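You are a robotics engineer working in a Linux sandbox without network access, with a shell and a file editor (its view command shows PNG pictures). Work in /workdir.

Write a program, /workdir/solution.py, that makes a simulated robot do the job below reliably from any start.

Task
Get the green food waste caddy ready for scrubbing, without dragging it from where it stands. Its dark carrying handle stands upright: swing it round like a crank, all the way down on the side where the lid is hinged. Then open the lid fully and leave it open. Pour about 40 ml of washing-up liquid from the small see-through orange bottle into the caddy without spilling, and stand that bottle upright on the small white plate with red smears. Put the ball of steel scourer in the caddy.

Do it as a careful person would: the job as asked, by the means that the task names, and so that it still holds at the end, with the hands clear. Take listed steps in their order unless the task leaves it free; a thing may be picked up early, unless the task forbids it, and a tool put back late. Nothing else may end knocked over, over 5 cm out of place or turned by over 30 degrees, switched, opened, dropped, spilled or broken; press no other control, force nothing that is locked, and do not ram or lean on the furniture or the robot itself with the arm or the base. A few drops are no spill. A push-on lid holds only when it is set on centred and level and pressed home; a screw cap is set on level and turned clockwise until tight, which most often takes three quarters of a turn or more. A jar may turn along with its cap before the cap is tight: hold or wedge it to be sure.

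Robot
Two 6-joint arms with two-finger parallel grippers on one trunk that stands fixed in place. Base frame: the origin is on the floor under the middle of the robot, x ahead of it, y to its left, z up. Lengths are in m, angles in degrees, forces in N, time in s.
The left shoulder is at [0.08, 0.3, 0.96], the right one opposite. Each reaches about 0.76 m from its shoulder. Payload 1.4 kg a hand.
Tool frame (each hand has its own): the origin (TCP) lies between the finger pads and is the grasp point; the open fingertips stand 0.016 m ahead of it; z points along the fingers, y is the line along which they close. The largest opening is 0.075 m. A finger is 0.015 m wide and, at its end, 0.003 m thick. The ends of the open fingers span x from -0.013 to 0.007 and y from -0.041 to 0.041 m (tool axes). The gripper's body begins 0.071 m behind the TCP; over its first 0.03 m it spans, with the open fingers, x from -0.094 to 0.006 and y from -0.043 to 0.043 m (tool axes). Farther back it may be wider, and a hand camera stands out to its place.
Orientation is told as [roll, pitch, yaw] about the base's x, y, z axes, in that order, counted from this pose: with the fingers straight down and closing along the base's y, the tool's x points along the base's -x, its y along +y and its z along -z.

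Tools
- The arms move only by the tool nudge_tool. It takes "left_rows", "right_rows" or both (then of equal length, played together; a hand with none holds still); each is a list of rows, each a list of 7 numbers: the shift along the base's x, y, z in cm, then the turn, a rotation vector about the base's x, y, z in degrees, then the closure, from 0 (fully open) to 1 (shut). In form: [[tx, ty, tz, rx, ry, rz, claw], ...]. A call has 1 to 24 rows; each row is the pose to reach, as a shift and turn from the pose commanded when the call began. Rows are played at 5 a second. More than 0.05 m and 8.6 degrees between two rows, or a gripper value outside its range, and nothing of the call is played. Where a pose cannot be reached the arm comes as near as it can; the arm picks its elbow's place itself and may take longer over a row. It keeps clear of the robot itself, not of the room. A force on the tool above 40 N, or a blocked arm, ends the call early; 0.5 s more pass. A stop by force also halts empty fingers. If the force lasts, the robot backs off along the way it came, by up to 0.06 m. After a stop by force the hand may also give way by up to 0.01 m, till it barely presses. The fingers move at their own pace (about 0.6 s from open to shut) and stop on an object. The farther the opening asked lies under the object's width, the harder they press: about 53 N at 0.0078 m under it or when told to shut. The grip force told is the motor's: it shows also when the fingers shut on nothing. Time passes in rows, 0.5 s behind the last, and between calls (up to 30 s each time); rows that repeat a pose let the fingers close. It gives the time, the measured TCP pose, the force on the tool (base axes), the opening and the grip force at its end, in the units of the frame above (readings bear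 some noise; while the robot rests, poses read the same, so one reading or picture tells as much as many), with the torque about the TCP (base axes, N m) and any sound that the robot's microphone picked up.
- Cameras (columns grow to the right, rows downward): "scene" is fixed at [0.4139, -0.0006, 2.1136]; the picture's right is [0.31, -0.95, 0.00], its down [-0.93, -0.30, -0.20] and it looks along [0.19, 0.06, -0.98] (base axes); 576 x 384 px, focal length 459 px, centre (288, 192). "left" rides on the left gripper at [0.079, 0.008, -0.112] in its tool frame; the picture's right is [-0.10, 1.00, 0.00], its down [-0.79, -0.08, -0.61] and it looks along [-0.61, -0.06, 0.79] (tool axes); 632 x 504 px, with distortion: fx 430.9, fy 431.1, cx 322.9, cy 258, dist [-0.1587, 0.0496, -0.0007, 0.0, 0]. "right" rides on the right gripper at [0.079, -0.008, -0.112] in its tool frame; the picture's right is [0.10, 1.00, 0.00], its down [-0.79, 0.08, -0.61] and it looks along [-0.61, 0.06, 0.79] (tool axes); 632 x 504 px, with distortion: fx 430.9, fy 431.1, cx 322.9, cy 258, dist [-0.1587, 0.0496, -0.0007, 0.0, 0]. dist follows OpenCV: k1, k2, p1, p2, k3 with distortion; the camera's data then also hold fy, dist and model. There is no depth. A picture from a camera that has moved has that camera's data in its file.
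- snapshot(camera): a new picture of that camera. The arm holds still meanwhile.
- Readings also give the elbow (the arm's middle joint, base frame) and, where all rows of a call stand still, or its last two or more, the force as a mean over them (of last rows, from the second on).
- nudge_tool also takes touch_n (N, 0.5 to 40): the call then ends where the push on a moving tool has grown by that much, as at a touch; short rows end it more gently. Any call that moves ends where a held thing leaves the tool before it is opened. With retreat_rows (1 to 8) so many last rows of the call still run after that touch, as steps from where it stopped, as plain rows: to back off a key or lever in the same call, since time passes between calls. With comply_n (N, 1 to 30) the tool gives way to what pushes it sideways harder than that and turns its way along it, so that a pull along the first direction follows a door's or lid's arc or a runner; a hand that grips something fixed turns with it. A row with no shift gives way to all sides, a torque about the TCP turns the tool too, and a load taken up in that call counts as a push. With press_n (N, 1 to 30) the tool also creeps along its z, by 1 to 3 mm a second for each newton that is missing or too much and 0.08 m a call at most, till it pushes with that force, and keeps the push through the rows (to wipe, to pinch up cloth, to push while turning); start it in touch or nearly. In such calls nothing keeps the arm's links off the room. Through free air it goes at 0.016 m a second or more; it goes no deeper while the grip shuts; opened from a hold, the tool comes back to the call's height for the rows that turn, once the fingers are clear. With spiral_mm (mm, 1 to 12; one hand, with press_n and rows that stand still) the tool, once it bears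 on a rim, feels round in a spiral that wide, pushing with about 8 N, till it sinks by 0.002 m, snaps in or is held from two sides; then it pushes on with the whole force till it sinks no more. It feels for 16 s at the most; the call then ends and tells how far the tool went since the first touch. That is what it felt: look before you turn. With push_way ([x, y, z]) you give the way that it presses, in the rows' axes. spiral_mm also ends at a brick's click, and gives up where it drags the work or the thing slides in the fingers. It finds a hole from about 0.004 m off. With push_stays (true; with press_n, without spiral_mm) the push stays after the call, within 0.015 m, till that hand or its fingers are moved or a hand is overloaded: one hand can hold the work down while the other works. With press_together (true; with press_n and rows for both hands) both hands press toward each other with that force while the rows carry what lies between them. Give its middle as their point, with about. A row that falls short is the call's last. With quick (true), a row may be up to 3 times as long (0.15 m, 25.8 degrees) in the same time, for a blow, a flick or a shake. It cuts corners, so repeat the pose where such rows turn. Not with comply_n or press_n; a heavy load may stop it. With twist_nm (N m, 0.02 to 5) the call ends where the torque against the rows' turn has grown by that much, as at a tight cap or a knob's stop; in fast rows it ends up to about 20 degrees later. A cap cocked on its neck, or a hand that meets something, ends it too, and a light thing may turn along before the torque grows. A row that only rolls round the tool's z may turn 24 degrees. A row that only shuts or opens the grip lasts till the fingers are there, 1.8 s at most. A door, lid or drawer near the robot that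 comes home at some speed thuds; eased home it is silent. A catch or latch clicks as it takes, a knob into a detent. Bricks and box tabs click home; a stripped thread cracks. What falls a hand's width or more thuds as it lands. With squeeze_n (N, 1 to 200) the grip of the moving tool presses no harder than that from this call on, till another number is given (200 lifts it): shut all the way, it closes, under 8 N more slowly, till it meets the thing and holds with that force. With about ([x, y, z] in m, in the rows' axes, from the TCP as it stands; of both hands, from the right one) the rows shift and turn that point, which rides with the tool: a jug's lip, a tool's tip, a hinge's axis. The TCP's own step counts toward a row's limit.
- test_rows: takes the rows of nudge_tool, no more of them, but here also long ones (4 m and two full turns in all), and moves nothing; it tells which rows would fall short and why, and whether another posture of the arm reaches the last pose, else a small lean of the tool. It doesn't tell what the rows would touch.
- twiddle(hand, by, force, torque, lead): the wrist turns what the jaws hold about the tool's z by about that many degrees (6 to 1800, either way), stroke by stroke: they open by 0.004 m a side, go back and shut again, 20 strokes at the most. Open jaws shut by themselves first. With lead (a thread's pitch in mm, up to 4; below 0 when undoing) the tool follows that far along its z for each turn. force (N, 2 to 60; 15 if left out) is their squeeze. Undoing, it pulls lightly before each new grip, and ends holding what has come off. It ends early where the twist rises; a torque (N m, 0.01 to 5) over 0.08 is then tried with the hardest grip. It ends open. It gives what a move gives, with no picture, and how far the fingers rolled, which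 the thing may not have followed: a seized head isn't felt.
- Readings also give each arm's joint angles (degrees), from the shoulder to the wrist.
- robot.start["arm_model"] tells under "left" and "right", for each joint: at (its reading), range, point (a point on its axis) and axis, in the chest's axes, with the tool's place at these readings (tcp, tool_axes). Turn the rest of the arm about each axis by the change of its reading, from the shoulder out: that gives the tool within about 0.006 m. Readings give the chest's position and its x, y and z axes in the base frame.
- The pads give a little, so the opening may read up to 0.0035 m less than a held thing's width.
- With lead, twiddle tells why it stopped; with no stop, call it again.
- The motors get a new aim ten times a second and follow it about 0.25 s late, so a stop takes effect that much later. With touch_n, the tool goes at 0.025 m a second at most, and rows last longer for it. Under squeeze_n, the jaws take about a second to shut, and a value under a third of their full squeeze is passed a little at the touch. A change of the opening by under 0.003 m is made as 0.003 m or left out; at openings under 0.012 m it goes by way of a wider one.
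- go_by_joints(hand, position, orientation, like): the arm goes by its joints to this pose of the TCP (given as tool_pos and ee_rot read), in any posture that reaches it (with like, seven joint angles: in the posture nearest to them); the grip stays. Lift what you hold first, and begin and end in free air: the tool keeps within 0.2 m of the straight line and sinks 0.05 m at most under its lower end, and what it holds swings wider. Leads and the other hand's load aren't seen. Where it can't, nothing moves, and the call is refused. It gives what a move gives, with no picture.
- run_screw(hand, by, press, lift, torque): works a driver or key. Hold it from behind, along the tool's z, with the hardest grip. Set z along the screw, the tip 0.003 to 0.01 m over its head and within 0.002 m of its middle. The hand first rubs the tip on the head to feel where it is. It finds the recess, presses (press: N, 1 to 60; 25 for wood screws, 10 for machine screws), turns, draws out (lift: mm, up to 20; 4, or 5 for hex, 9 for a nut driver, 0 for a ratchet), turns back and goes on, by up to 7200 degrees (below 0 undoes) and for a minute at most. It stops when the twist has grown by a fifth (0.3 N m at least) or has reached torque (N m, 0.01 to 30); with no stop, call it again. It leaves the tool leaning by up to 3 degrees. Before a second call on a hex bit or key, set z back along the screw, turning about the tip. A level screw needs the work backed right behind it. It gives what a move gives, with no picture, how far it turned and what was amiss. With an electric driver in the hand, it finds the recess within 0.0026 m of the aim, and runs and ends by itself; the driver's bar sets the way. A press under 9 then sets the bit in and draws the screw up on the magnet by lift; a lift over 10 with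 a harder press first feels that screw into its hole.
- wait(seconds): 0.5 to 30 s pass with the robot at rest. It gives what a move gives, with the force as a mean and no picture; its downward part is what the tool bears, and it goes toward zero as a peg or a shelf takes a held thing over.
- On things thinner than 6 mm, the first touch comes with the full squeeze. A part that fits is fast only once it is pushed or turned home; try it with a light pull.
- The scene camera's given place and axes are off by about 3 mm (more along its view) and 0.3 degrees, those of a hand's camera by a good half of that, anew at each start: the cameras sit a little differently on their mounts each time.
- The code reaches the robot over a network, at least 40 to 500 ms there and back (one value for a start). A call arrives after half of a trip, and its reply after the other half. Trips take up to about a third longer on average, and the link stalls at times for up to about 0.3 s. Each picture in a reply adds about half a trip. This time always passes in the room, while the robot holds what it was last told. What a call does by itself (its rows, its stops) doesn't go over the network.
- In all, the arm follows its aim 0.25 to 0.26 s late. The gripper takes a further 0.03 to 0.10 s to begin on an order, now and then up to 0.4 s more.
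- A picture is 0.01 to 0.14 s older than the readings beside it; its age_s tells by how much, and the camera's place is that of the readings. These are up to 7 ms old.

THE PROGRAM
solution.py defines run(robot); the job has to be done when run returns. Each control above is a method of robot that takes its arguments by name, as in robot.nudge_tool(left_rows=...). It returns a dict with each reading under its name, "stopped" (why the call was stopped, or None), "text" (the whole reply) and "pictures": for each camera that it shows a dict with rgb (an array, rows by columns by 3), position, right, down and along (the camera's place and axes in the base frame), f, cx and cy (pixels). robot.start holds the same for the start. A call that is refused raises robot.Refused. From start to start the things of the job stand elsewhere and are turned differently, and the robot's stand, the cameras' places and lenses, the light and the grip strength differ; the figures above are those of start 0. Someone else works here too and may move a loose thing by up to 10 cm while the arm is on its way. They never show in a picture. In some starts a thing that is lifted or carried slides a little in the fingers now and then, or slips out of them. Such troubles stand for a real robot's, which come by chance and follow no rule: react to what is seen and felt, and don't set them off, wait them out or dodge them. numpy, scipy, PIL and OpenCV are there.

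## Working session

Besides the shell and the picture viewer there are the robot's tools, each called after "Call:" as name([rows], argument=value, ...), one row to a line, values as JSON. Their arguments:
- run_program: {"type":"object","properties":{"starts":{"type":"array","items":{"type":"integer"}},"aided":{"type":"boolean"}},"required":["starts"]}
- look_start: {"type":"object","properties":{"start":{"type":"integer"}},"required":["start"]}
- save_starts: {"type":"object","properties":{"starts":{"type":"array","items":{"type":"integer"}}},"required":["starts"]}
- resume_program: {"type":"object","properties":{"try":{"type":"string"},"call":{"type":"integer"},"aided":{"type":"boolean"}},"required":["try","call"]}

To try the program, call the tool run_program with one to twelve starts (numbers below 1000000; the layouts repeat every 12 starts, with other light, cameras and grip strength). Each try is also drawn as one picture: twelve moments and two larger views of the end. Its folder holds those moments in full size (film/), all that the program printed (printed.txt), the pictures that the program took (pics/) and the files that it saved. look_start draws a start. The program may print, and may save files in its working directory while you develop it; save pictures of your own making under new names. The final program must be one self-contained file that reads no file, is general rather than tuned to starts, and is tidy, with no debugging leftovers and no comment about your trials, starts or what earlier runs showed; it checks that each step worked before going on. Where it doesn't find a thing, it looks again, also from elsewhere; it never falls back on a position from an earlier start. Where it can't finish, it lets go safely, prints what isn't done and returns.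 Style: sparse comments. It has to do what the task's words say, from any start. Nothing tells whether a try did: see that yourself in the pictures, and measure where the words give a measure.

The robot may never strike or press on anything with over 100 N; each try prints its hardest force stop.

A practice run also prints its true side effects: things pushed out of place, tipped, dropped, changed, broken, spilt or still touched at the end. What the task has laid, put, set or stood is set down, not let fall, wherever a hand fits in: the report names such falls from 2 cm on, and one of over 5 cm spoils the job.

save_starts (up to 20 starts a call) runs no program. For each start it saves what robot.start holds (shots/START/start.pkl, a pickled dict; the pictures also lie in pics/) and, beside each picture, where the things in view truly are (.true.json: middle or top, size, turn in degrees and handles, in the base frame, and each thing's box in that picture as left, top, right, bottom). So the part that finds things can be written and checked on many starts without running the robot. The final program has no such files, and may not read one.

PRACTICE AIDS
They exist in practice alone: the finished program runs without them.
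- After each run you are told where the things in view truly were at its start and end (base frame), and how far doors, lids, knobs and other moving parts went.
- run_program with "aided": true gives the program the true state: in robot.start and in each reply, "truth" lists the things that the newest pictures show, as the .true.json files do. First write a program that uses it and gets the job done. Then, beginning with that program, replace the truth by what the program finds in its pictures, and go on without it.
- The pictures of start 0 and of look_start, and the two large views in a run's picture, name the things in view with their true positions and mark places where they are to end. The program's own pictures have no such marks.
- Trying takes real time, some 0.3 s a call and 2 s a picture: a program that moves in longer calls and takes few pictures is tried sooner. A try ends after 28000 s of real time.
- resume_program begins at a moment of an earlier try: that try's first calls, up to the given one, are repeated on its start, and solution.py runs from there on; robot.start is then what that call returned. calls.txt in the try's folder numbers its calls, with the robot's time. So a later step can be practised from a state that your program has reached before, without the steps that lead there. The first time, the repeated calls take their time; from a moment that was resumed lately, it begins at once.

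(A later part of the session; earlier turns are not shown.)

```bash
cd /workdir && cat src/b_vis.py
```

```text
# ---------------------------------------------------------------- pictures and edges

GREEN, DARK, CLEAR, LIQUID, SURFACE, FLOOR, COLLAR = range(7)
COARSE, FINE, DISTANT = (24, 24, 16, 16, 10, 6, 6, 4, 3, 2, 1.5), (10, 6, 4, 3, 2, 1.5), (4, 3, 2, 1.5, 1, 1)


class View:
    """A white-balanced picture with its camera; `covers` are convex things right before the lens, `solids` farther ones."""

    def __init__(self, pic):
        img = cv2.GaussianBlur(np.asarray(pic["rgb"], np.float32), (0, 0), 0.8)
        px = img[::4, ::4].reshape(-1, 3)
        grey = px[(np.ptp(px, axis=1) < 0.25 * px.max(1)) & (px.max(1) > 40) & (px.max(1) < 245)]
        self.img = img / np.median(grey / grey.mean(1, keepdims=True), axis=0) if len(grey) > 200 else img
        u, _, v = np.linalg.svd(np.array([pic["right"], pic["down"], pic["along"]], float).T)
        self.at, self.R, self.f = np.array(pic["position"], float), u @ v, float(pic["f"])
        self.K = np.array([[self.f, 0, pic["cx"] - 0.5], [0, pic.get("fy", self.f), pic["cy"] - 0.5], [0, 0, 1.0]])
        self.dist = np.array(pic.get("dist", np.zeros(5)), float)
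        self.size = np.array(img.shape[1::-1])
        self.covers, self.solids, self.step = [], [], 2.0

    def flat(self, P):
        c = (P - self.at) @ self.R
        return self.f * c[..., :2] / np.maximum(c[..., 2:], 0.01)

    def pixels(self, P):
        n = self.flat(P) / self.f
        r2 = np.minimum((n * n).sum(-1, keepdims=True), 1.5)
        k1, k2, p1, p2, k3 = self.dist
        m = n * (1 + r2 * (k1 + r2 * (k2 + r2 * k3))) + 2 * n * (n @ [p2, p1])[..., None] + r2 * [p2, p1]
        return m * self.K[[0, 1], [0, 1]] + self.K[:2, 2]

    def shows(self, P):
        px, flat = self.pixels(P), self.flat(P)
        free = (px > 3).all(-1) & (px < self.size - 4).all(-1) & ((P - self.at) @ self.R[:, 2] > 0.03)
        for cover in self.covers:
            free &= outside(flat, self.flat(cover)) > 4
        for solid in self.solids:
            free &= in_front(P, self.at, solid)
        return free

    def sample(self, px, img):
        flat = np.resize(np.asarray(px, np.float32), (px.size // 2048 + 1, 1024, 2))
        values = cv2.remap(img, flat, None, cv2.INTER_LINEAR, borderMode=cv2.BORDER_REPLICATE)
        return values.reshape((-1,) + img.shape[2:])[:px.size // 2].reshape(px.shape[:-1] + img.shape[2:])


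def greenness(col):
    return (col[..., 1] - 0.5 * (col[..., 0] + col[..., 2])) / (col[..., 1] + 15)


def tint(col):
    return np.log((col[..., 0] + 8) / (col[..., 2] + 8))


def warmth(col):
    return np.clip(np.log((col[..., 0] + 8) ** 2 / (col[..., 1] + 8) / (col[..., 2] + 8)), 0.15, 0.8)


def hull(points):
    return cv2.convexHull(points.astype(np.float32), returnPoints=False)[:, 0]


def outside(points, shape):
    """How far 2D points lie outside the convex hull of `shape`."""
    h = shape[hull(shape)]
    n = unit((np.roll(h, -1, 0) - h)[:, ::-1] * [1, -1])
    return (points @ n.T - (h * n).sum(1)).max(-1)


def in_front(P, eye, solid):
    """Whether the lines of sight to points miss a convex solid."""
    faces = ConvexHull(solid).equations
    a, b = faces[:, :3] @ eye + faces[:, 3], P @ faces[:, :3].T + faces[:, 3]
    t = a / np.where(np.abs(a - b) > 1e-9, a - b, 1e-9)
    return np.where(a > b, t, 0).max(1) > np.minimum(np.where(a < b, t, 1).min(1), 1)


def outline(view, parts):
    """Points on the visible outlines of convex parts, each as two corners, a fraction between them and a kind of edge."""
    flats = [view.flat(corners) for _, corners in parts]
    found, first = [], 0
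    for (kind, corners), flat in zip(parts, flats):
        h = hull(flat)
        h = np.r_[h, h[0]]
        s = np.r_[0, np.cumsum(np.linalg.norm(np.diff(flat[h], axis=0), axis=1) + 1e-9)]
        at = np.arange(view.step / 2, min(s[-1], 4000), view.step)
        k = np.searchsorted(s, at) - 1
        rows = np.c_[h[k] + first, h[k + 1] + first, (at - s[k]) / np.diff(s)[k], np.full(len(k), kind)]
        P = corners[h[k]] + rows[:, 2:3] * (corners[h[k + 1]] - corners[h[k]])
        keep = view.shows(P)
        if kind >= SURFACE:
            keep &= outside(view.flat(P), flats[int(kind == COLLAR)]) < -6
        for (other, solid), shadow in zip(parts, flats):
            over = keep & (solid is not corners and kind < LIQUID) & (outside(view.flat(P), shadow) < 0.3)
            if over.any() and (kind, other) == (DARK, GREEN):
                over[over] = ~in_front(P[over], view.at, solid)
            keep &= ~over
        found.append(rows[keep])
        first += len(corners)
    i, j, t, kind = np.vstack(found).T
    return i.astype(int), j.astype(int), t[:, None], kind.astype(int)


def find_edges(view, px, n, kind, sigma):
    """Along each outward normal, the offset of the likeliest edge of its kind, and a weight."""
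    ds = max(0.5, sigma / 6)
    s = np.arange(-24, 25) * ds
    line = px[:, None] + s[:, None] * n[:, None]
    col = np.mean([view.sample(line + k * n[:, None, ::-1] * [1, -1], view.img) for k in (-1.2, 0, 1.2)], 0)
    a, b, s = col[:, 3:-7], col[:, 7:-3], s[5:-5]
    inner, outer = (col[:, :-10] + col[:, 1:-9]) / 2, (col[:, 10:] + col[:, 9:-1]) / 2
    gi, go, lighter = greenness(inner), greenness(outer), (b - a).sum(-1) / (b.sum(-1) + 30)
    pale = 0.063 if view.covers else 0.16
    if sigma > 4:
        rise = np.clip((np.clip(greenness(b), 0, 0.16) - np.clip(greenness(a), 0, 0.16)) / 0.1, -1, 1)
        green = np.minimum((np.clip(greenness(a), 0.1 * pale, pale) - np.clip(greenness(b), 0.1 * pale, pale)) / (0.55 * pale), 1) * (go < 0.7 * pale)
        dark = np.maximum(np.clip(lighter / 0.3, 0, 1) ** 2, rise)
        clear = (np.clip(tint(a), -0.1, 0.2) - np.clip(tint(b), -0.1, 0.2)) / 0.14
    else:
        step = np.linalg.norm(col[:, 6:-4] - col[:, 4:-6], axis=-1) / (col[:, 5:-5].sum(-1) / 3 + 40)
        green = step * np.clip((gi - go) / 0.03, 0, 1) * np.clip(gi / 0.04, 0, 1) * np.clip((1 - go / pale) / 0.4, 0, 1) / 0.12
        dark = step * np.where(go - gi > 0.06, 1 / 0.12, (outer.sum(-1) > inner.sum(-1)) / 0.2)
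        clear = step * np.clip((np.maximum.accumulate(tint(inner), 1) - tint(outer)) / 0.06, 0, 1) / 0.06
    dark *= (np.abs(gi) < 0.12) * (inner.mean(-1) < 130)
    clear *= np.clip((0.17 - tint(outer)) / 0.06, 0, 1) * (tint(inner) < 0.6) * (lighter > 0)
    liquid = (warmth(a) - warmth(b)) / (0.3 if sigma > 4 else 0.2) * (warmth(inner) > 0.36)
    surface = np.minimum(lighter / 0.07, 1.2) * (tint(outer) > 0.6) * (lighter < 0.25)
    floor = np.minimum(np.log((b[..., 0] + 8) * (a[..., 1] + 8) / (b[..., 1] + 8) / (a[..., 0] + 8)) / 0.045, 1.2) * (tint(outer) > 0.6)
    collar = np.minimum((tint(a) - tint(b)) / 0.06, 1.2) * (tint(inner) < 0.6)
    strength = np.maximum(np.choose(kind[:, None], [green, dark, clear, liquid, surface, floor, collar]), 0)
    k = (strength * np.exp(-0.5 * (s / (1.5 * sigma)) ** 2))[:, 1:-1].argmax(1) + 1
    peak = strength * (np.abs(s - s[k][:, None]) <= 2.1 * ds)
    peak = np.maximum(peak - 0.5 * peak.max(1, keepdims=True), 0)
    return (peak * s).sum(1) / (peak.sum(1) + 1e-9), np.minimum(strength[np.arange(len(k)), k], 1) ** 2


class Fit:
    """A shape laid onto the edges in a picture.

    The unknowns are its shift, its turn (degrees) about `pivot` and the shape's `own` numbers; `spread` is how well
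    they were known, as deviations or as a covariance.
    """

    def __init__(self, view, shape, pose, spread, sigmas, own=(), pivot=0.0, points=outline, guess=0.0):
        self.start, self.pivot, self.shape = pose, pivot, shape
        x0 = np.r_[np.zeros(6), own]
        x = x0 + guess
        self.doubt = np.diag(np.square(spread) + 1e-14) if np.ndim(spread) == 1 else spread
        prior, free = np.linalg.inv(self.doubt), np.diag(self.doubt) > 1e-12
        self.support, self.evidence, self.hits, self.kind = 0.0, 0.0, np.zeros(0), np.zeros(0)
        for sigma in sigmas:
            i, j, t, kind = points(view, self.parts(x))
            if len(i) < 12:
                break

            def seen(x, ahead=0.0):
                corners = np.vstack([c for _, c in self.parts(x)])
                return view.pixels(corners[i] + (t + ahead) * (corners[j] - corners[i]))

            px = seen(x)
            n = unit((seen(x, 0.01) - px)[:, ::-1] * [1, -1])
            off, weight = find_edges(view, px, n, kind, sigma)
            J = np.stack([((seen(x + 1e-4 * d) - px) * n).sum(1) / 1e-4 if f else 0 * off for d, f in zip(np.eye(len(x)), free)], 1)
            d = 0 * x
            for width in (1.5, 1.5, 0.5, 0.5, 0.5, 0.5):
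                w = weight / (1 + ((off - J @ d) / (sigma * width)) ** 2) ** 2 / (1.5 * sigma) ** 2
                self.doubt = np.linalg.inv(J.T @ (J * w[:, None]) + prior)
                d = self.doubt @ (J.T @ (w * off) - prior @ (x - x0))
            x = x + d
            self.hits, self.kind, self.px = weight * np.exp(-0.5 * ((off - J @ d) / sigma) ** 2), kind, px + n * (J @ d)[:, None]
            self.support, self.evidence = self.hits.mean(), (self.hits - 0.35).sum()
        self.x, self.own, self.surprise = x, x[6:], np.sqrt((x - x0) @ prior @ (x - x0))
        self.p, self.R = self.pose(x)

    def pose(self, x):
        turn = spin(x[3:6])
        return self.pivot + x[:3] + turn @ (self.start[0] - self.pivot), turn @ self.start[1]

    def parts(self, x):
        p, R = self.pose(x)
        return [(kind, p + corners @ R.T) for kind, corners in self.shape(*x[6:])]


def best(fits):
    return max(fits, key=lambda fit: fit.evidence)


# ---------------------------------------------------------------- shapes

HINGE = np.array([0.0, 0.071, 0.159])
PIVOT = np.array([0.0, 0.0, 0.13])
HANDLE_DOWN, LID_OPEN = 94.0, 108.0
LENS = np.array([0.079, 0.008, -0.112])
BORE, SHOULDER, THROAT, LIP = 0.0323, 0.088, 0.119, 0.139
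ROUND = heading(np.arange(0, 360, 9.0))
HEIGHTS = np.arange(0.0015, LIP, 0.00025)
RADII = BORE - (BORE - 0.01) * np.clip((HEIGHTS - SHOULDER) / (THROAT - SHOULDER), 0, 1) ** 1.84


def swing(deg):
    """The turn of the handle or the lid toward the hinge side, in the caddy's axes."""
    return spin(vec(-np.asarray(deg, float), 0, 0))


def ring(a, b, r, z):
    q = [a - r, b - r, z] + r * heading(np.linspace(0, 90, 9))
    return np.vstack([q, q * [-1, 1, 1], q * [-1, -1, 1], q * [1, -1, 1]])


def box(lo, hi):
    return np.stack(np.meshgrid(*zip(lo, hi)), -1).reshape(-1, 3)


BODY = [np.vstack([ring(0.0632, 0.0503, 0.0343, 0), ring(0.0652, 0.0523, 0.0363, 0.003), ring(0.0762, 0.0635, 0.0368, 0.148)]),
        np.vstack([ring(0.0819, 0.0695, 0.0402, z) for z in (0.148, 0.158)])]
LID = [np.vstack([ring(0.0833 - e, 0.0704 - e, 0.0401 - e, z) for e, z in ((0.0017, 0.1595), (0, 0.162), (0, 0.1648), (0.001, 0.1688), (0.0034, 0.1708))]),
       np.vstack([box([-0.0341, -0.077, 0.162], [0.0341, -0.06, 0.165]), box([-0.0321, -0.075, 0.16], [0.0321, -0.06, 0.167])])]
BENDS = [(0.0939, -0.004, 0), (0.0939, 0.0881, 0), (0.0894, 0.0991, 45), (0.0784, 0.1036, 90)]
SECTIONS = [[[x - 0.0046 * k * np.cos(np.radians(a)), 0.0068 * y, z - 0.0046 * k * np.sin(np.radians(a))]
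             for k, y in ((0, 0.5), (0, -0.5), (1, 0.5), (1, -0.5), (0.5, 1), (0.5, -1))]
            for x, z, a in BENDS + [(-x, z, 180 - a) for x, z, a in BENDS[::-1]]]
FINGER_EDGE = np.array([(-43.8, 1.33, -30), (-14.6, -0.13, 5), (-5.15, 0.08, 15.9), (6.5, 0.08, 15.9), (6.5, 1.8, 15.9),
                        (6.5, 7.05, -12.65), (6.5, 15.1, -32)]) / 1000
FINGER = np.array([[7, 0, 16], [-5, 0, 16], [7, 3, 16], [-5, 3, 16], [7, 0, -60], [7, 30, -55], [7, 30, -70], [-70, 0, -55], [-70, 30, -60]]) / 1000


def caddy_shape(handle, lid):
    to_handle, to_lid = swing(handle), swing(lid)
    return ([(GREEN, part) for part in BODY + [HINGE + (part - HINGE) @ to_lid.T for part in LID]]
            + [(DARK, PIVOT + np.vstack(pair) @ to_handle.T) for pair in zip(SECTIONS, SECTIONS[1:])])


def upward(a, b):
    """The true vertical in the bottle's axes, from its slopes (degrees) along their x and y."""
    return unit([np.tan(np.radians(a)), np.tan(np.radians(b)), 1])


def rings(profile):
    return np.vstack([ROUND * r + z * UP for r, z in profile])


SHELL = [rings([(0.0337, 0.006), (0.0336, 0.088), (0.0322, 0.095), (0.0289, 0.102), (0.0238, 0.109), (0.0168, 0.116), (0.012, 0.12)]),
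         rings([(0.0132, 0.119), (0.0123, 0.135), (0.0112, LIP)])]


def bottle_shape(level, a=0.0, b=0.0, shaken=False):
    """The liquid under a surface that cuts the axis at `level`, that surface, and the clear shell."""
    up, radii = upward(a, b), RADII - 0.003 * shaken
    z = np.array([np.interp(level, np.maximum.accumulate(HEIGHTS + radii * slope), HEIGHTS) for slope in ROUND @ up / up[2]])
    walls = [ROUND * np.interp(h, HEIGHTS, radii)[:, None] + vec(0, 0, h) for h in (z, np.minimum(z, 0.102), np.minimum(z, SHOULDER), np.minimum(z, 0.005))]
    foot = rings([(radii[0] - 0.0015, 0.0015 + 0.0015 * shaken)])
    return [(LIQUID, np.vstack(walls + [foot])), (CLEAR, SHELL[0]), (CLEAR, SHELL[1]), (SURFACE, walls[0]),
            (FLOOR, rings([(0.031, 0.0012)])), (COLLAR, rings([(0.0143, 0.1207)]))]


def bottle_seen(view, foot, axes=np.eye(3)):
    """The bottle's shape for a picture: shaken liquid looks red instead of orange, and narrower."""
    P = foot + rings([(0.012, 0.025), (0.012, 0.05)]) @ axes.T
    r, g, _ = np.median(view.sample(view.pixels(P), view.img), 0)
    return lambda *own: bottle_shape(*own, shaken=r > 2.4 * g)


def volume(level, up):
    """Millilitres under that surface; the liquid looks a little narrower than the bore is."""
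    c = np.clip((level - HEIGHTS) * up[2] / (np.hypot(up[0], up[1]) + 1e-6) / RADII, -1, 1)
    return float((RADII ** 2 * (np.pi - np.arccos(c) + c * np.sqrt(1 - c * c))).sum() * 250 * 1.06)


BRIM = np.array([(volume(LIP - 0.01 * np.tan(np.radians(t)), upward(t, 0)), t) for t in np.arange(89.5, 30, -0.5)]).T


def brim_tilt(ml):
    """The tilt at which so much liquid stands at the lip."""
    return np.interp(ml, *BRIM)


def outflow(ml, course):
    """Millilitres that run out over the lip, as over a weir, in a course of (tilt, seconds)."""
    left = ml
    for tilt, seconds in course:
        for _ in range(20):
            left = left - seconds / 20 * 0.24 * np.maximum(tilt - brim_tilt(left), 0) ** 2
    return ml - left


def hand_view(pic, hand, gap, mount, true_pose):
    """The picture of a hand's camera, with the pose that the tool read when it was taken and the one it is thought to have had."""
    view, s = View(pic), SIDE[hand]
    u, _, v = np.linalg.svd(np.array([[-0.0995 * s, 0.995, 0.0], [-0.7866, -0.0787 * s, -0.6125], [-0.6094, -0.0609 * s, 0.7905]]).T)
    R = view.R @ (u @ v).T
    view.read = view.at - R @ (LENS * [1, s, 1]), R
    p, R = view.tool = true_pose(*view.read)
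    view.at, view.R, view.step = p + R @ (LENS * [1, s, 1] + mount), R @ u @ v, 5.0
    finger = FINGER + [0, gap / 2, 0]
    view.covers = [p + part @ R.T for part in (finger, finger * [1, -1, 1], box([-0.094, -0.07, -0.09], [0.007, 0.07, -0.0625]))]
    return view


def mount_of(view, gap):
    """How far a hand's camera sits off its place, from where it shows the fingers."""
    edge = FINGER_EDGE + [0, gap / 2, 0]
    i, t = np.array([(k, (m + 0.7) / (n + 0.4)) for k, n in enumerate((24, 8, 8, 0, 24, 12)) for m in range(n)]).T
    i = i.astype(int)
    points = np.r_[i, i + 8], np.r_[i + 1, i + 7], np.r_[t, 1 - t][:, None], np.full(2 * len(i), DARK)
    fit = Fit(view, lambda: [(DARK, edge), (DARK, edge * [1, -1, 1])], view.tool, [0.002] * 3 + [0.17] * 3, (16,) + FINE,
              pivot=view.at, points=lambda *_: points)
    return -fit.x[:3] @ view.tool[1] * (fit.support > 0.3)


# ---------------------------------------------------------------- finding things

def spot(view, z, score, near=None, within=0.12):
    """The place on a level of the work area that scores best, and its score."""
    lo, hi = ([0.3, -0.55], [0.95, 0.55]) if near is None else (near[:2] - within, near[:2] + within)
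    for step in (0.006, 0.002):
        P = vec(*np.meshgrid(np.arange(lo[0], hi[0], step), np.arange(lo[1], hi[1], step)), z).reshape(-1, 3)
        P = P[view.shows(P)]
        if not len(P):
            return None, 0.0
        scores = score(P[:, None])
        at = P[np.argmax(scores)]
        lo, hi = at[:2] - 0.024, at[:2] + 0.025
    return np.average(P, 0, np.maximum(scores - scores.max() + 0.12, 0)), scores.max()


def blob(view, feature, z, inner, outer, *where):
    """The best place for a round patch that is all `feature`, with little of it round about."""
    def score(P):
        ahead = unit(P - view.at)
        side = unit(np.cross(view.R[:, 1], ahead))
        circle = ROUND[::2, :1] * side + ROUND[::2, 1:2] * np.cross(ahead, side)
        middle, edge, around = (view.sample(view.pixels(P + r * circle), feature.astype(np.float32)) for r in (inner / 2, inner, outer))
        return (middle.mean(1) + edge.mean(1)) / 2 - 0.5 * edge.std(1) - around.mean(1)

    return spot(view, z, score, *where)


def find_bottle(view, *where):
    r, g, b = np.moveaxis(view.img, 2, 0)
    orange, red = np.log((np.minimum(r, g) + 8) / (b + 8)), 1.6 * (np.log((r + 8) / (np.maximum(g, b) + 8)) - 0.45)
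    at, score = blob(view, np.clip(np.maximum(orange, red), 0, 0.9), TOP + 0.04, 0.026, 0.06, *where)
    if score > 0.28:
        fit = Fit(view, bottle_seen(view, at - 0.04 * UP), (at - 0.04 * UP, np.eye(3)), [0.01, 0.01, 0, 0, 0, 0, 0.015], DISTANT, own=[0.075])
        return fit.p


def held_bottle(view, hold, lean=None):
    """The fit of the bottle in the hand. It may have slid or pivoted between the fingers, but only clear signs count for that.

    `lean` turns the hand's seeming axes into the true ones, if an earlier picture from the same pose has told it.
    """
    p, R = view.tool
    pose = p + R @ hold.foot, R @ hold.axes
    shape = bottle_seen(view, *pose)

    def slopes(axes):
        up = (axes if lean is None else lean @ axes)[2]
        return np.degrees(np.arctan(up[:2] / up[2]))

    def laid(foot, axes, level, slide=0.0, pivot=0.0, known=False):
        turn = spin(pivot * R[:, 1])
        axes = turn @ axes
        ways = np.array([np.cross(R[:, 1], axes[:, 2]), R[:, 1], axes[:, 2]])
        spreads = ([0.0005, 0.001, 0.003], [1, 0.7, 0.1]) if known else ([0.003, 0.001, 0.004], [1, 4, 0.1])
        doubt = block_diag(*(ways.T @ np.diag(np.square(d)) @ ways for d in spreads), 0.02 ** 2, np.eye(2) * (1.5 if lean is None else 0.05) ** 2)
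        tie = np.eye(9)
        tie[7:, 3:6] = np.transpose([slopes(nudge @ axes) - slopes(axes) for nudge in spin(np.eye(3))])
        return Fit(view, shape, (p + turn @ (foot - p) - slide * axes[:, 2], axes), tie @ doubt @ tie.T, COARSE, [level + slide, *slopes(axes)], p)

    known = hold.level is not None
    fit = best(laid(*pose, level, known=known) for level in (hold.level - np.arange(0, 0.02, 0.006) if known else np.arange(0.025, 0.09, 0.015)))
    for margin in (8 if known else 2, 2, 2):
        moved = best(laid(fit.p, fit.R, fit.own[0], slide, pivot) for slide in (-0.006, 0, 0.007, 0.015) for pivot in (-8, 0, 8))
        if moved.evidence <= fit.evidence + margin:
            break
        fit = moved
    return fit


def find_scourer(view, near=np.array([0.53, 0]), within=np.array([0.23, 0.55])):
    grey = np.log(view.img.mean(2) + 20).astype(np.float32)
    speckle = np.sqrt(np.maximum(cv2.cornerMinEigenVal(grey, 5), 0))
    speckle = cv2.GaussianBlur(np.clip(speckle / 0.13, 0, 1), (0, 0), 0.002 * view.f / (view.at[2] - TOP))
    at, score = blob(view, speckle, TOP + 0.012, 0.017, 0.046, near, within)
    if score > (0.42 if view.covers else 0.56):
        return at - 0.012 * UP


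def find_plate(view, *where):
    r, g, b = np.moveaxis(view.img, 2, 0)
    light, smear = np.log(b + 20).astype(np.float32), np.clip((r - np.maximum(g, b)) / (r + 20) / 0.1, 0, 1).astype(np.float32)

    def score(P):
        rim, beyond = (view.sample(view.pixels(P + radius * ROUND), light) for radius in (0.093, 0.106))
        inside = view.sample(view.pixels(P + np.linspace(0.015, 0.07, len(ROUND))[::-1, None] * ROUND[np.arange(len(ROUND)) * 11 % len(ROUND)]), smear)
        return (np.clip((rim - beyond) / 0.2, -0.3, 1) * (rim > np.median(light))).mean(1) * np.minimum(0.3 + 7 * inside.mean(1), 1)

    at, score = spot(view, TOP + 0.02, score, *where)
    if score > 0.35:
        return at - 0.02 * UP


def find_canister(view, *where):
    r, g, b = np.moveaxis(view.img, 2, 0)
    brown = np.clip(np.log((r + 8) / (g + 8)) / 0.4, 0, 1) * (g < 1.55 * b + 4) * (r < 2.2 * g)
    at, score = blob(view, brown, TOP + 0.224, 0.022, 0.045, *where)
    if score > 0.5:
        return at - 0.224 * UP


def green_mask(view, least=0.1):
    r, g, b = np.moveaxis(view.img, 2, 0)
    return ((g - np.maximum(r, b) > least * (g + 20)) & (b - r < 0.3 * g)).astype(np.uint8)


def find_caddy(view, states):
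    """The best fits of the caddy in one of these states of handle and lid, one for each way that its hinge may face."""
    green = green_mask(view)
    at, score = blob(view, green, TOP + 0.14, 0.05, 0.13)
    if score < 0.3:
        return None
    near = np.linalg.norm(np.argwhere(green)[:, ::-1] - view.pixels(at), axis=1) < 0.2 * view.f / np.linalg.norm(at - view.at)
    middle = np.argwhere(green)[near].mean(0)[::-1]

    def laid(parts, yaw):
        p, R = at - 0.14 * UP, spin(yaw * UP)
        for _ in range(2):
            mask = np.zeros_like(green)
            for kind, corners in parts:
                px = view.pixels(p + corners @ R.T)
                cv2.fillConvexPoly(mask, np.round(8 * px[hull(px)]).astype(np.int32), int(kind == GREEN), shift=3)
            gain = 2 * int(green[mask > 0].sum()) - int(mask.sum())
            J = (view.pixels(p + 0.1 * UP + 0.01 * np.eye(3)[:2]) - view.pixels(p + 0.1 * UP)).T / 0.01
            p = p + np.r_[np.linalg.solve(J, middle - np.argwhere(mask).mean(0)[::-1]), 0]
        return gain, p, R

    def fit(parts, p, R):
        return Fit(view, lambda: parts, (p, R), [0.01, 0.01, 0, 0, 0, 10], (4,) + DISTANT, pivot=p)

    first = best(fit(parts, p, R) for parts in (caddy_shape(*state) for state in states)
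                 for _, p, R in sorted((laid(parts, yaw) for yaw in range(0, 360, 10)), key=lambda guess: -guess[0])[:4])
    return sorted((fit(first.shape(), first.p, first.R @ spin(turn * UP)) for turn in (0, 180)), key=lambda f: -f.evidence)
```

```bash
cd /workdir && cat src/d_ways.py
```

```text
# ---------------------------------------------------------------- families of paths

AIM_LO, AIM_HI = [-85, -10, -115], [85, 80, 115]
FORK = 0.05
HOOK_STEPS = [(0.2, -4, 0), (0.17, -3, 0), (0.143, -2.8, 0), (0.1428, 8, 0), (0.138, 9, 1), (0.134, 10, 0), (0.134, 21, 0), (0.134, 32, 0),
              (0.127, 37, 1), (0.123, 43, 0), (0.123, 56, 0), (0.123, 69, 0), (0.123, 84, 0), (0.123, 99, 0), (0.135, 85, 0), (0.17, 72, 0)]
PINCH_STEPS = [(0.05, 0), (0.015, 0), (0, 0), (0, 7), (0, 18), (0, 36), (0, 56), (0, 78), (0, 100), (0.035, 100)]
PINCH_TIP = np.array([-0.005, 0, 0.016])


def blend(x, t):
    """Tool axes along a path, from two or more sets of angles that lie evenly over t = 0 to 1."""
    keys = x.reshape(len(x), -1, 3)
    n = keys.shape[1]
    weights = np.maximum(0, 1 - np.abs(np.clip(t, 0, 1)[:, None] * (n - 1) - np.arange(n)))
    return aim(weights @ keys), np.abs(np.diff(keys, axis=1)).sum((1, 2)) / 1000


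def fork_plan(world, hand, end):
    """Half-open fingers go astride the handle and take it round."""
    turns = np.interp(np.arange(11), [2, 8], [world.handle, end])
    back = np.r_[0.075, 0.04, np.zeros(7), 0.03, 0.065]
    T = world.axes @ swing(turns)
    stations = [-1, -0.75, -0.62, 0.62, 0.75, 1]

    def way(x):
        def spot(s):
            return vec(np.interp(s, stations, [-0.0916, -0.0916, -0.08, 0.08, 0.0916, 0.0916]), 0,
                       np.interp(s, stations, [0.06, 0.09, 0.1013, 0.1013, 0.09, 0.06]))[:, None]

        R, wander = blend(x[:, 1:], (np.arange(11) - 2) / 6)
        along = apply(T, spot(x[:, 0] + 0.05) - spot(x[:, 0] - 0.05))
        p = world.place(PIVOT) + apply(T, spot(x[:, 0])) - R[..., 2] * (back - 0.005)[:, None]
        skew = 90 - np.abs(90 - angle(R[..., 1], T[..., 1]))
        slant = np.abs(90 - angle(R[..., 2], along))
        return p, R, np.maximum((skew - 15) / 22, (slant - 30) / 22), wander

    plan = Plan(world, hand, way, [-1] + 2 * AIM_LO, [1] + 2 * AIM_HI, hand_balls(hand, FORK),
                near={"handle": 0.006, "body": 0.01, "lid": 0.01}, handle=turns)
    plan.turns = turns
    return plan


def hook_plan(world, hand):
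    """The lower fingertip of the open hand goes under the lid's tab, lifts, works farther in and swings the lid over.

    It works in with a sawing stroke along the tab, since the friction of a straight push is enough to tip the caddy.
    """
    radius, lift, saw = np.array(HOOK_STEPS).T
    lid = np.maximum.accumulate(np.maximum(lift, 0))
    spots = HINGE + apply(swing(lift), vec(0, -radius, 0))
    inward = world.axes[:, 1]

    def way(x):
        R, wander = blend(x[:, 1:], (lid - 8) / 91)
        lower = -np.sign(R[:, 0, 2, 1])
        tip = vec(np.where(R[:, 0, :, 0] @ inward > 0, 0.0065, -0.005), lower * OPEN / 2, 0.016)
        p = world.place(spots + vec(x[:, :1] - np.copysign(0.022, x[:, :1]) * saw, 0, 0)) - apply(R, tip[:, None])
        p[:, [0, -1]] -= 0.02 * R[..., 2][:, [0, -1]]
        face = (-lower[:, None] * R[:, 0, :, 1]) @ world.axes
        slope, cant = np.degrees(np.arctan2(face[:, 1], face[:, 2])), np.degrees(np.arcsin(np.abs(face[:, 0])))
        return p, R, np.maximum((np.abs(slope - 20) - 2) / 7, (cant - 6) / 14)[:, None], wander + 3 * np.abs(x[:, 0])

    plan = cheapest(Plan(world, hand, way, [-0.024, -85, -10, lo] + 2 * [-85, -10, min(lo, -30)], [0.024, 85, 40, hi] + 2 * [85, 80, max(hi, 30)],
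                         hand_balls(hand, OPEN), near={"lid": -0.003, "body": 0.0, "handle": 0.012}, lid=lid)
                    for lo, hi in ((-115, -55), (55, 115)))
    plan.tip = (world.place(spots[2] + [plan.x[0], 0, 0]) - plan.p[2]) @ plan.R[2]
    plan.lid = lid
    return plan


def pinch_plan(world, hand, nearest, farthest):
    """The upper corner of the shut fingertips bears on a short side of the lid, within a range from the hinge, and turns with it."""
    away, lid = np.array(PINCH_STEPS).T
    side = SIDE[hand] * np.sign(world.axes[1, 0])
    inward = -side * world.axes[:, 0]

    def way(x):
        R = spin(vec(0, 0, x[:, 2:3] * lid)) @ world.axes @ swing(x[:, 1:2] * lid) @ world.axes.T @ aim(x[:, None, 3:])
        toward = inward @ R
        spots = world.place(HINGE + apply(swing(lid), vec(side * (0.0833 + away), -x[:, :1], 0.0055)))
        p = spots - apply(R, PINCH_TIP) - 0.002 * np.abs(toward[..., 1:2]) * inward
        p[:, [0, -1]] -= 0.015 * R[..., 2][:, [0, -1]]
        lean, askew = -np.degrees(np.arcsin(toward[..., 0])), angle(R[..., 2], inward)
        upright = np.maximum((np.abs(lean - 9) - 2) / (8 + 0.1 * lid), (angle(R[:, :1, :, 0], -UP) - 20) / 25)
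        return p, R, np.maximum((askew - 35) / (48 - 0.27 * lid), upright), 0.5 * (1 - x[:, 1] + np.abs(x[:, 2])) + askew[:, 0] / 200 + 10 * np.abs(x[:, 0] - 0.08)

    plan = Plan(world, hand, way, [nearest, 0, -0.4, -85, -10, -45], [farthest, 1, 0.4, 85, 45, 45], hand_balls(hand, 0),
                near={"lid": -0.002, "body": -0.001, "handle": 0.008}, lid=lid)
    plan.inward, plan.lid = inward, lid
    return plan


def pinch_plans(world):
    """The hands press right opposite each other, where the worse placed one does best."""
    radius = max((pinch_plan(world, hand, 0.055, 0.095) for hand in SIDE), key=lambda plan: plan.cost).x[0]
    return [cheapest(pinch_plan(world, hand, radius, radius) for _ in range(2)) for hand in SIDE]


def push_plan(world, hand):
    """Shut fingertips push a lid over that stands part open."""
    radius, lift = np.array([(0.19, world.lid - 25), (0.125, world.lid - 18), (0.125, world.lid), (0.125, world.lid / 2 + 50),
                             (0.125, 100), (0.135, 85), (0.18, 72)]).T
    spots = world.place(HINGE + apply(swing(lift), vec(0, -radius, 0)))

    def way(x):
        R, wander = blend(x[:, 1:], np.linspace(-0.5, 1.5, len(lift)))
        return spots + x[:, :1, None] * world.axes[:, 0] - 0.016 * R[..., 2], R, 0, wander + 3 * np.abs(x[:, 0])

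    return Plan(world, hand, way, [-0.05] + 2 * AIM_LO, [0.05] + 2 * AIM_HI, hand_balls(hand, 0),
                near={"lid": -0.004}, lid=np.maximum.accumulate(np.maximum(lift, world.lid)))


class Hold:
    """Where the bottle's foot and axes are in the tool frame, and the level in it once a picture has shown them."""

    def __init__(self, foot, axes, level=None):
        self.foot, self.axes, self.level = foot, axes, level
        self.lip = foot + LIP * axes[:, 2]
        self.height = -foot @ axes[:, 2]
        self.by_neck = self.height > 0.11

    def tool(self, foot, axes):
        R = axes @ flip(self.axes)
        return foot - apply(R, self.foot), R

    def balls(self, hand):
        return np.vstack([hand_balls(hand, 0.067), np.c_[self.foot + BOTTLE_BALLS[:, :3] @ self.axes.T, BOTTLE_BALLS[:, 3]]])


USUAL_HOLD = Hold(-0.066 * UP @ aim([0, 20, 0]), aim([0, 20, 0]).T)


def grip_plan(world, hand, by_neck=False):
    """The open hand comes at the bottle from the side, takes it by its body or its neck and lifts it."""
    at = world.things["bottle"]

    def way(x):
        yaw, dip, height, depth, rise = x.T[..., None]
        back, up = np.array([0.1, 0.06, 0.025, 0, 0]), np.array([1, 0.3, 0.05, 0, 0]) * rise + [0, 0, 0, 0, 0.055]
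        p = at + vec(0, 0, height + up) - heading(yaw) * (back + depth)[..., None]
        R = aim(vec(yaw + 0 * back, dip, 0))
        high = np.abs(height - 0.063) + 2 * np.clip(height - 0.07, 0, 0.008)
        return p, R, 0, (np.abs(dip - 20) / 100 + 20 * (high + np.abs(depth)) + np.abs(yaw) / 400 + rise)[:, 0]

    lo, hi = ([-85, -10, 0.126, -0.004, 0], [85, 25, 0.13, 0.006, 0.06]) if by_neck else ([-85, 10, 0.056, -0.004, 0], [85, 24, 0.084, 0.006, 0.06])
    plan = Plan(world, hand, way, lo, hi, hand_balls(hand, OPEN), near={"bottle": -0.002, "plate": -0.012, "counter": -0.012}, want=0.024)
    R = plan.R[3]
    plan.hold = Hold((at - plan.p[3]) @ R, R.T @ spin(plan.x[0] * UP))
    return plan


def pour_poses(world, hold, x, tilts, last):
    """The bottle tilts with its lip over the opening; the lip comes lower as the tilt nears `last`."""
    yaw, twist, dx, dy, height, slope = x.T[..., None]
    axes = spin(vec(0, 0, yaw - twist)) @ spin(vec(0, tilts, 0)) @ spin(vec(0, 0, twist))
    lip = world.place(vec(dx, dy, 0.158 + height + slope * np.maximum(last - tilts, 0))) - 0.008 * heading(yaw - twist)
    return hold.tool(lip - 0.139 * axes[..., 2], axes)


def pour_plan(world, hand, hold, first, last, given=None):
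    """The stream has to clear the fingers and the rim, and the grip must be well under the bottle's shoulder.

    The laden arm needs reach to spare. With `given` parameters, only that one path is judged.
    """
    slips = (hold.height - (0.066 if hold.level is None else 0.072)) / 0.009

    def way(x):
        p, R = pour_poses(world, hold, x, np.linspace(first, last + 5, 6), last)
        stream = hold.foot + 0.149 * hold.axes[:, 2] - np.multiply.outer([0.02, 0.04, 0.065], R[:, -1, 2])
        wets = (0.0206 - (stream @ [-0.477, 0, 0.879]).min(0)) / 0.0195
        misses = (rounded(x[:, 2], x[:, 3], 0.073, 0.06, 0.034) + 0.048 + 0.1 * (x[:, 4] - 0.09)) / 0.024
        strained = np.clip(22 - reach(hand, p + 0.03 * UP, R)[0].min(1), 0, 22) / 50
        dislike = 4 * x[:, 4] + 8 * np.hypot(x[:, 2], x[:, 3]) + np.abs(np.abs(x[:, 1]) - 90) / 200 + strained
        return p, R, np.maximum(np.maximum(wets, misses), slips)[:, None], dislike

    sides = [([-110, lo, -0.045, -0.035, 0.03, 0], [110, hi, 0.045, 0.035, 0.16, 0.003]) for lo, hi in ((-160, -20), (20, 160))]
    return cheapest(Plan(world, hand, way, lo, hi, hold.balls(hand), want=0.03) for lo, hi in (sides if given is None else [(given, given)]))


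def stand_plan(world, hand, hold, at):
    """The upright bottle comes down on a spot, and the open hand backs off it."""
    def way(x):
        yaw, rise = x.T[..., None]
        back, up = np.array([0, 0, 0.025, 0.055, 0.1]), np.array([0, 0, 0.05, 0.3, 1]) * rise + [0.06, 0, 0, 0, 0]
        p, R = hold.tool(at + vec(0, 0, up) - heading(yaw) * back[:, None], spin(vec(0, 0, yaw + 0 * back)))
        return p, R, 0, np.abs(x[:, 0]) / 400 + x[:, 1]

    return Plan(world, hand, way, [-85, 0], [85, 0.08], hand_balls(hand, OPEN), near={"plate": -0.012, "counter": -0.012}, want=0.024)


def free_spot(world, hand, hold, users, near):
    """A place on the counter, among the things on it, where a hand can stand the bottle and one of the users can take it again."""
    known = np.vstack([world.origin + 0.02 * ROUND, near, world.clutter, world.things.get("scourer", near), world.things.get("plate", near) + 0.065 * ROUND])
    spots = vec(*np.meshgrid(*(np.arange(lo, hi, 0.014) for lo, hi in zip(known.min(0)[:2], known.max(0)[:2]))), TOP).reshape(-1, 3)
    spots = np.vstack([spots[outside(spots[:, :2], known[:, :2]) < 0.015], [*near[:2], TOP]])
    room = world.distances(spots[:, None] + np.outer([0.01, 0.06, 0.11, 0.16], UP))
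    room = np.min([d for name, d in room.items() if name != "counter"], (0, 2))
    spots, cramped = spots[room > 0.046], (0.06 - room[room > 0.046]) / 0.015
    yaw, back, up = np.arange(-80.0, 81, 8)[:, None], np.array([0, 0, 0.05, 0.1]), np.array([0.06, 0, 0.007, 0.03])

    def lack(hand, hold):
        p, R = hold.tool(spots[:, None, None] - heading(yaw) * back[:, None] + np.outer(up, UP), spin(vec(0, 0, yaw + 0 * back)))
        R = np.broadcast_to(R, p.shape + (3,))
        lacks = world.lack(hand, p.reshape(-1, 4, 3), R.reshape(-1, 4, 3, 3), hand_balls(hand, OPEN), {"plate": -0.012, "counter": -0.012})
        return lacks.max(1).reshape(len(spots), -1).min(1)

    worst = np.maximum(lack(hand, hold), np.min([lack(user, USUAL_HOLD) for user in users], 0)) if users and len(spots) else np.ones(1)
    if worst.min() >= 1:
        raise Failed("there is no free spot for the bottle")
    return spots[np.argmin(np.maximum(worst, cramped) + np.linalg.norm(spots - near, axis=1))]


def pick_plan(world, hand, at):
    """The open hand comes down on the scourer along its fingers."""
    def way(x):
        R = aim(vec(x[:, :1] + np.zeros(4), x[:, 1:2], 0))
        p = at + 0.008 * UP - (R[..., 2] + x[:, 2, None, None] * -UP) * np.array([0.075, 0.035, 0, 0])[:, None] + vec(0, 0, [0, 0, 0, 0.03])
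        return p, R, 0, np.abs(x[:, 1] - 60) / 100 + np.abs(x[:, 2]) / 5

    return Plan(world, hand, way, [-85, 35, -0.5], [85, 80, 0.5], hand_balls(hand, OPEN), near={"counter": -0.004, "scourer": -0.004}, want=0.024)


def scourer_balls(hand, gap):
    return np.vstack([hand_balls(hand, gap), [0.002, 0, 0.008, 0.031]])


def drop_plan(world, hand):
    """The scourer is taken as deep into the caddy as the hand can go."""
    def way(x):
        R = aim(x[:, None, :3] + np.zeros((3, 1)))
        p = world.place(x[:, None, 3:6]) + np.array([1, 0.5, 0])[:, None] * (0.045 * UP - x[:, 6, None, None] * R[..., 2])
        return p - 0.008 * R[..., 2], R, 0, 10 * (x[:, 5] - 0.12) + 10 * np.hypot(x[:, 3], x[:, 4]) + np.abs(x[:, 2]) / 300

    return cheapest(Plan(world, hand, way, [-85, -20, lo, -0.025, -0.015, 0.12, 0], [85, 80, hi, 0.025, 0.015, 0.26, 0.06],
                         scourer_balls(hand, OPEN), near={"body": 0.016}, want=0.024) for lo, hi in ((-100, -30), (-30, 30), (30, 100)))


def view_plan(world, hand, target, distance):
    """A pose whose camera has the target in free sight, under the fingertips."""
    def way(x):
        R = aim(vec(x[:, :1], x[:, 1:2], 0))
        ray = aim(vec(x[:, :1], x[:, 1:2] - 37.7 + 16, 0))[..., 2]
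        return target - x[:, 2, None, None] * ray - apply(R, LENS), R, 0, (np.abs(x[:, 0] + 40 * SIDE[hand]) + np.abs(x[:, 1] - 58)) / 100 + 3 * x[:, 2]

    return Plan(world, hand, way, [-85, 30, distance], [85, 75, distance + 0.15], hand_balls(hand, OPEN), want=0.05)


def escape_plan(world, hand, p, R, balls, liked=0.0):
    """A short straight move out of a tight place."""
    def way(x):
        return p + x[:, None] * np.linspace(0.25, 1, 4)[:, None], np.broadcast_to(R, (len(x), 4, 3, 3)), 0, 6 * np.linalg.norm(x - liked, axis=1)

    return Plan(world, hand, way, [-0.07, -0.07, -0.02], [0.07, 0.07, 0.07], balls)


def route(world, hand, start, goal, balls, hold=None):
    """Poses from start to goal, round whatever is in the way; a held bottle tilts no more than at either end."""
    ends = np.array([np.r_[p, angles_of(R)] for p, R in (start, goal)])
    t = np.linspace(0, 1, 25)
    bumps = np.maximum(0, 1 - np.abs(3 * t[:, None] - [1, 2]))

    def poses(x):
        s = ends[0] + t[:, None] * (ends[1] - ends[0]) + bumps @ x.reshape(-1, 2, 6)
        return s[..., :3], aim(s[..., 3:])

    def judge(x):
        p, R = poses(x)
        lack = world.lack(hand, p, R, balls, want=0.036)
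        for k, at_end in zip((0, -1), tight):
            lack = lack - at_end * np.maximum(0, 1 - np.linalg.norm(p - p[:, k, None], axis=-1) / 0.08) / 2
        if hold:
            tilt = angle(R @ hold.axes[:, 2], UP)
            lack = np.maximum(lack, (tilt - max(25, tilt[0, 0], tilt[0, -1])) / 6)
        steps = np.linalg.norm(np.diff(p, axis=1), axis=-1)
        detour = np.abs(x.reshape(-1, 2, 6)[..., 3:]).sum((1, 2))
        lack = np.maximum(lack, 0)
        return lack[:, 1:-1].max(1), 0.3 * lack.mean(1) + steps.sum(1) + detour / 1000

    def cost(x):
        lack, length = judge(x)
        return lack + 2 * np.maximum(lack - 0.7, 0) + length

    x = np.zeros(12)
    tight = world.lack(hand, *poses(x[None]), balls, want=0.036)[0, [0, -1]]
    for scale in (0.4, 1, 1):
        if judge(x[None])[0][0] < (0.3 if scale < 1 else 0.7):
            break
        span = scale * np.array(2 * [0.2, 0.2, 0.2, 50, 35, 50])
        x = search(cost, -span, span, x, size=120)[0]
    if judge(x[None])[0][0] > 1:
        raise Failed("no free way for the %s hand" % hand)
    return list(zip(*(a[0, 1:] for a in poses(x[None]))))
```

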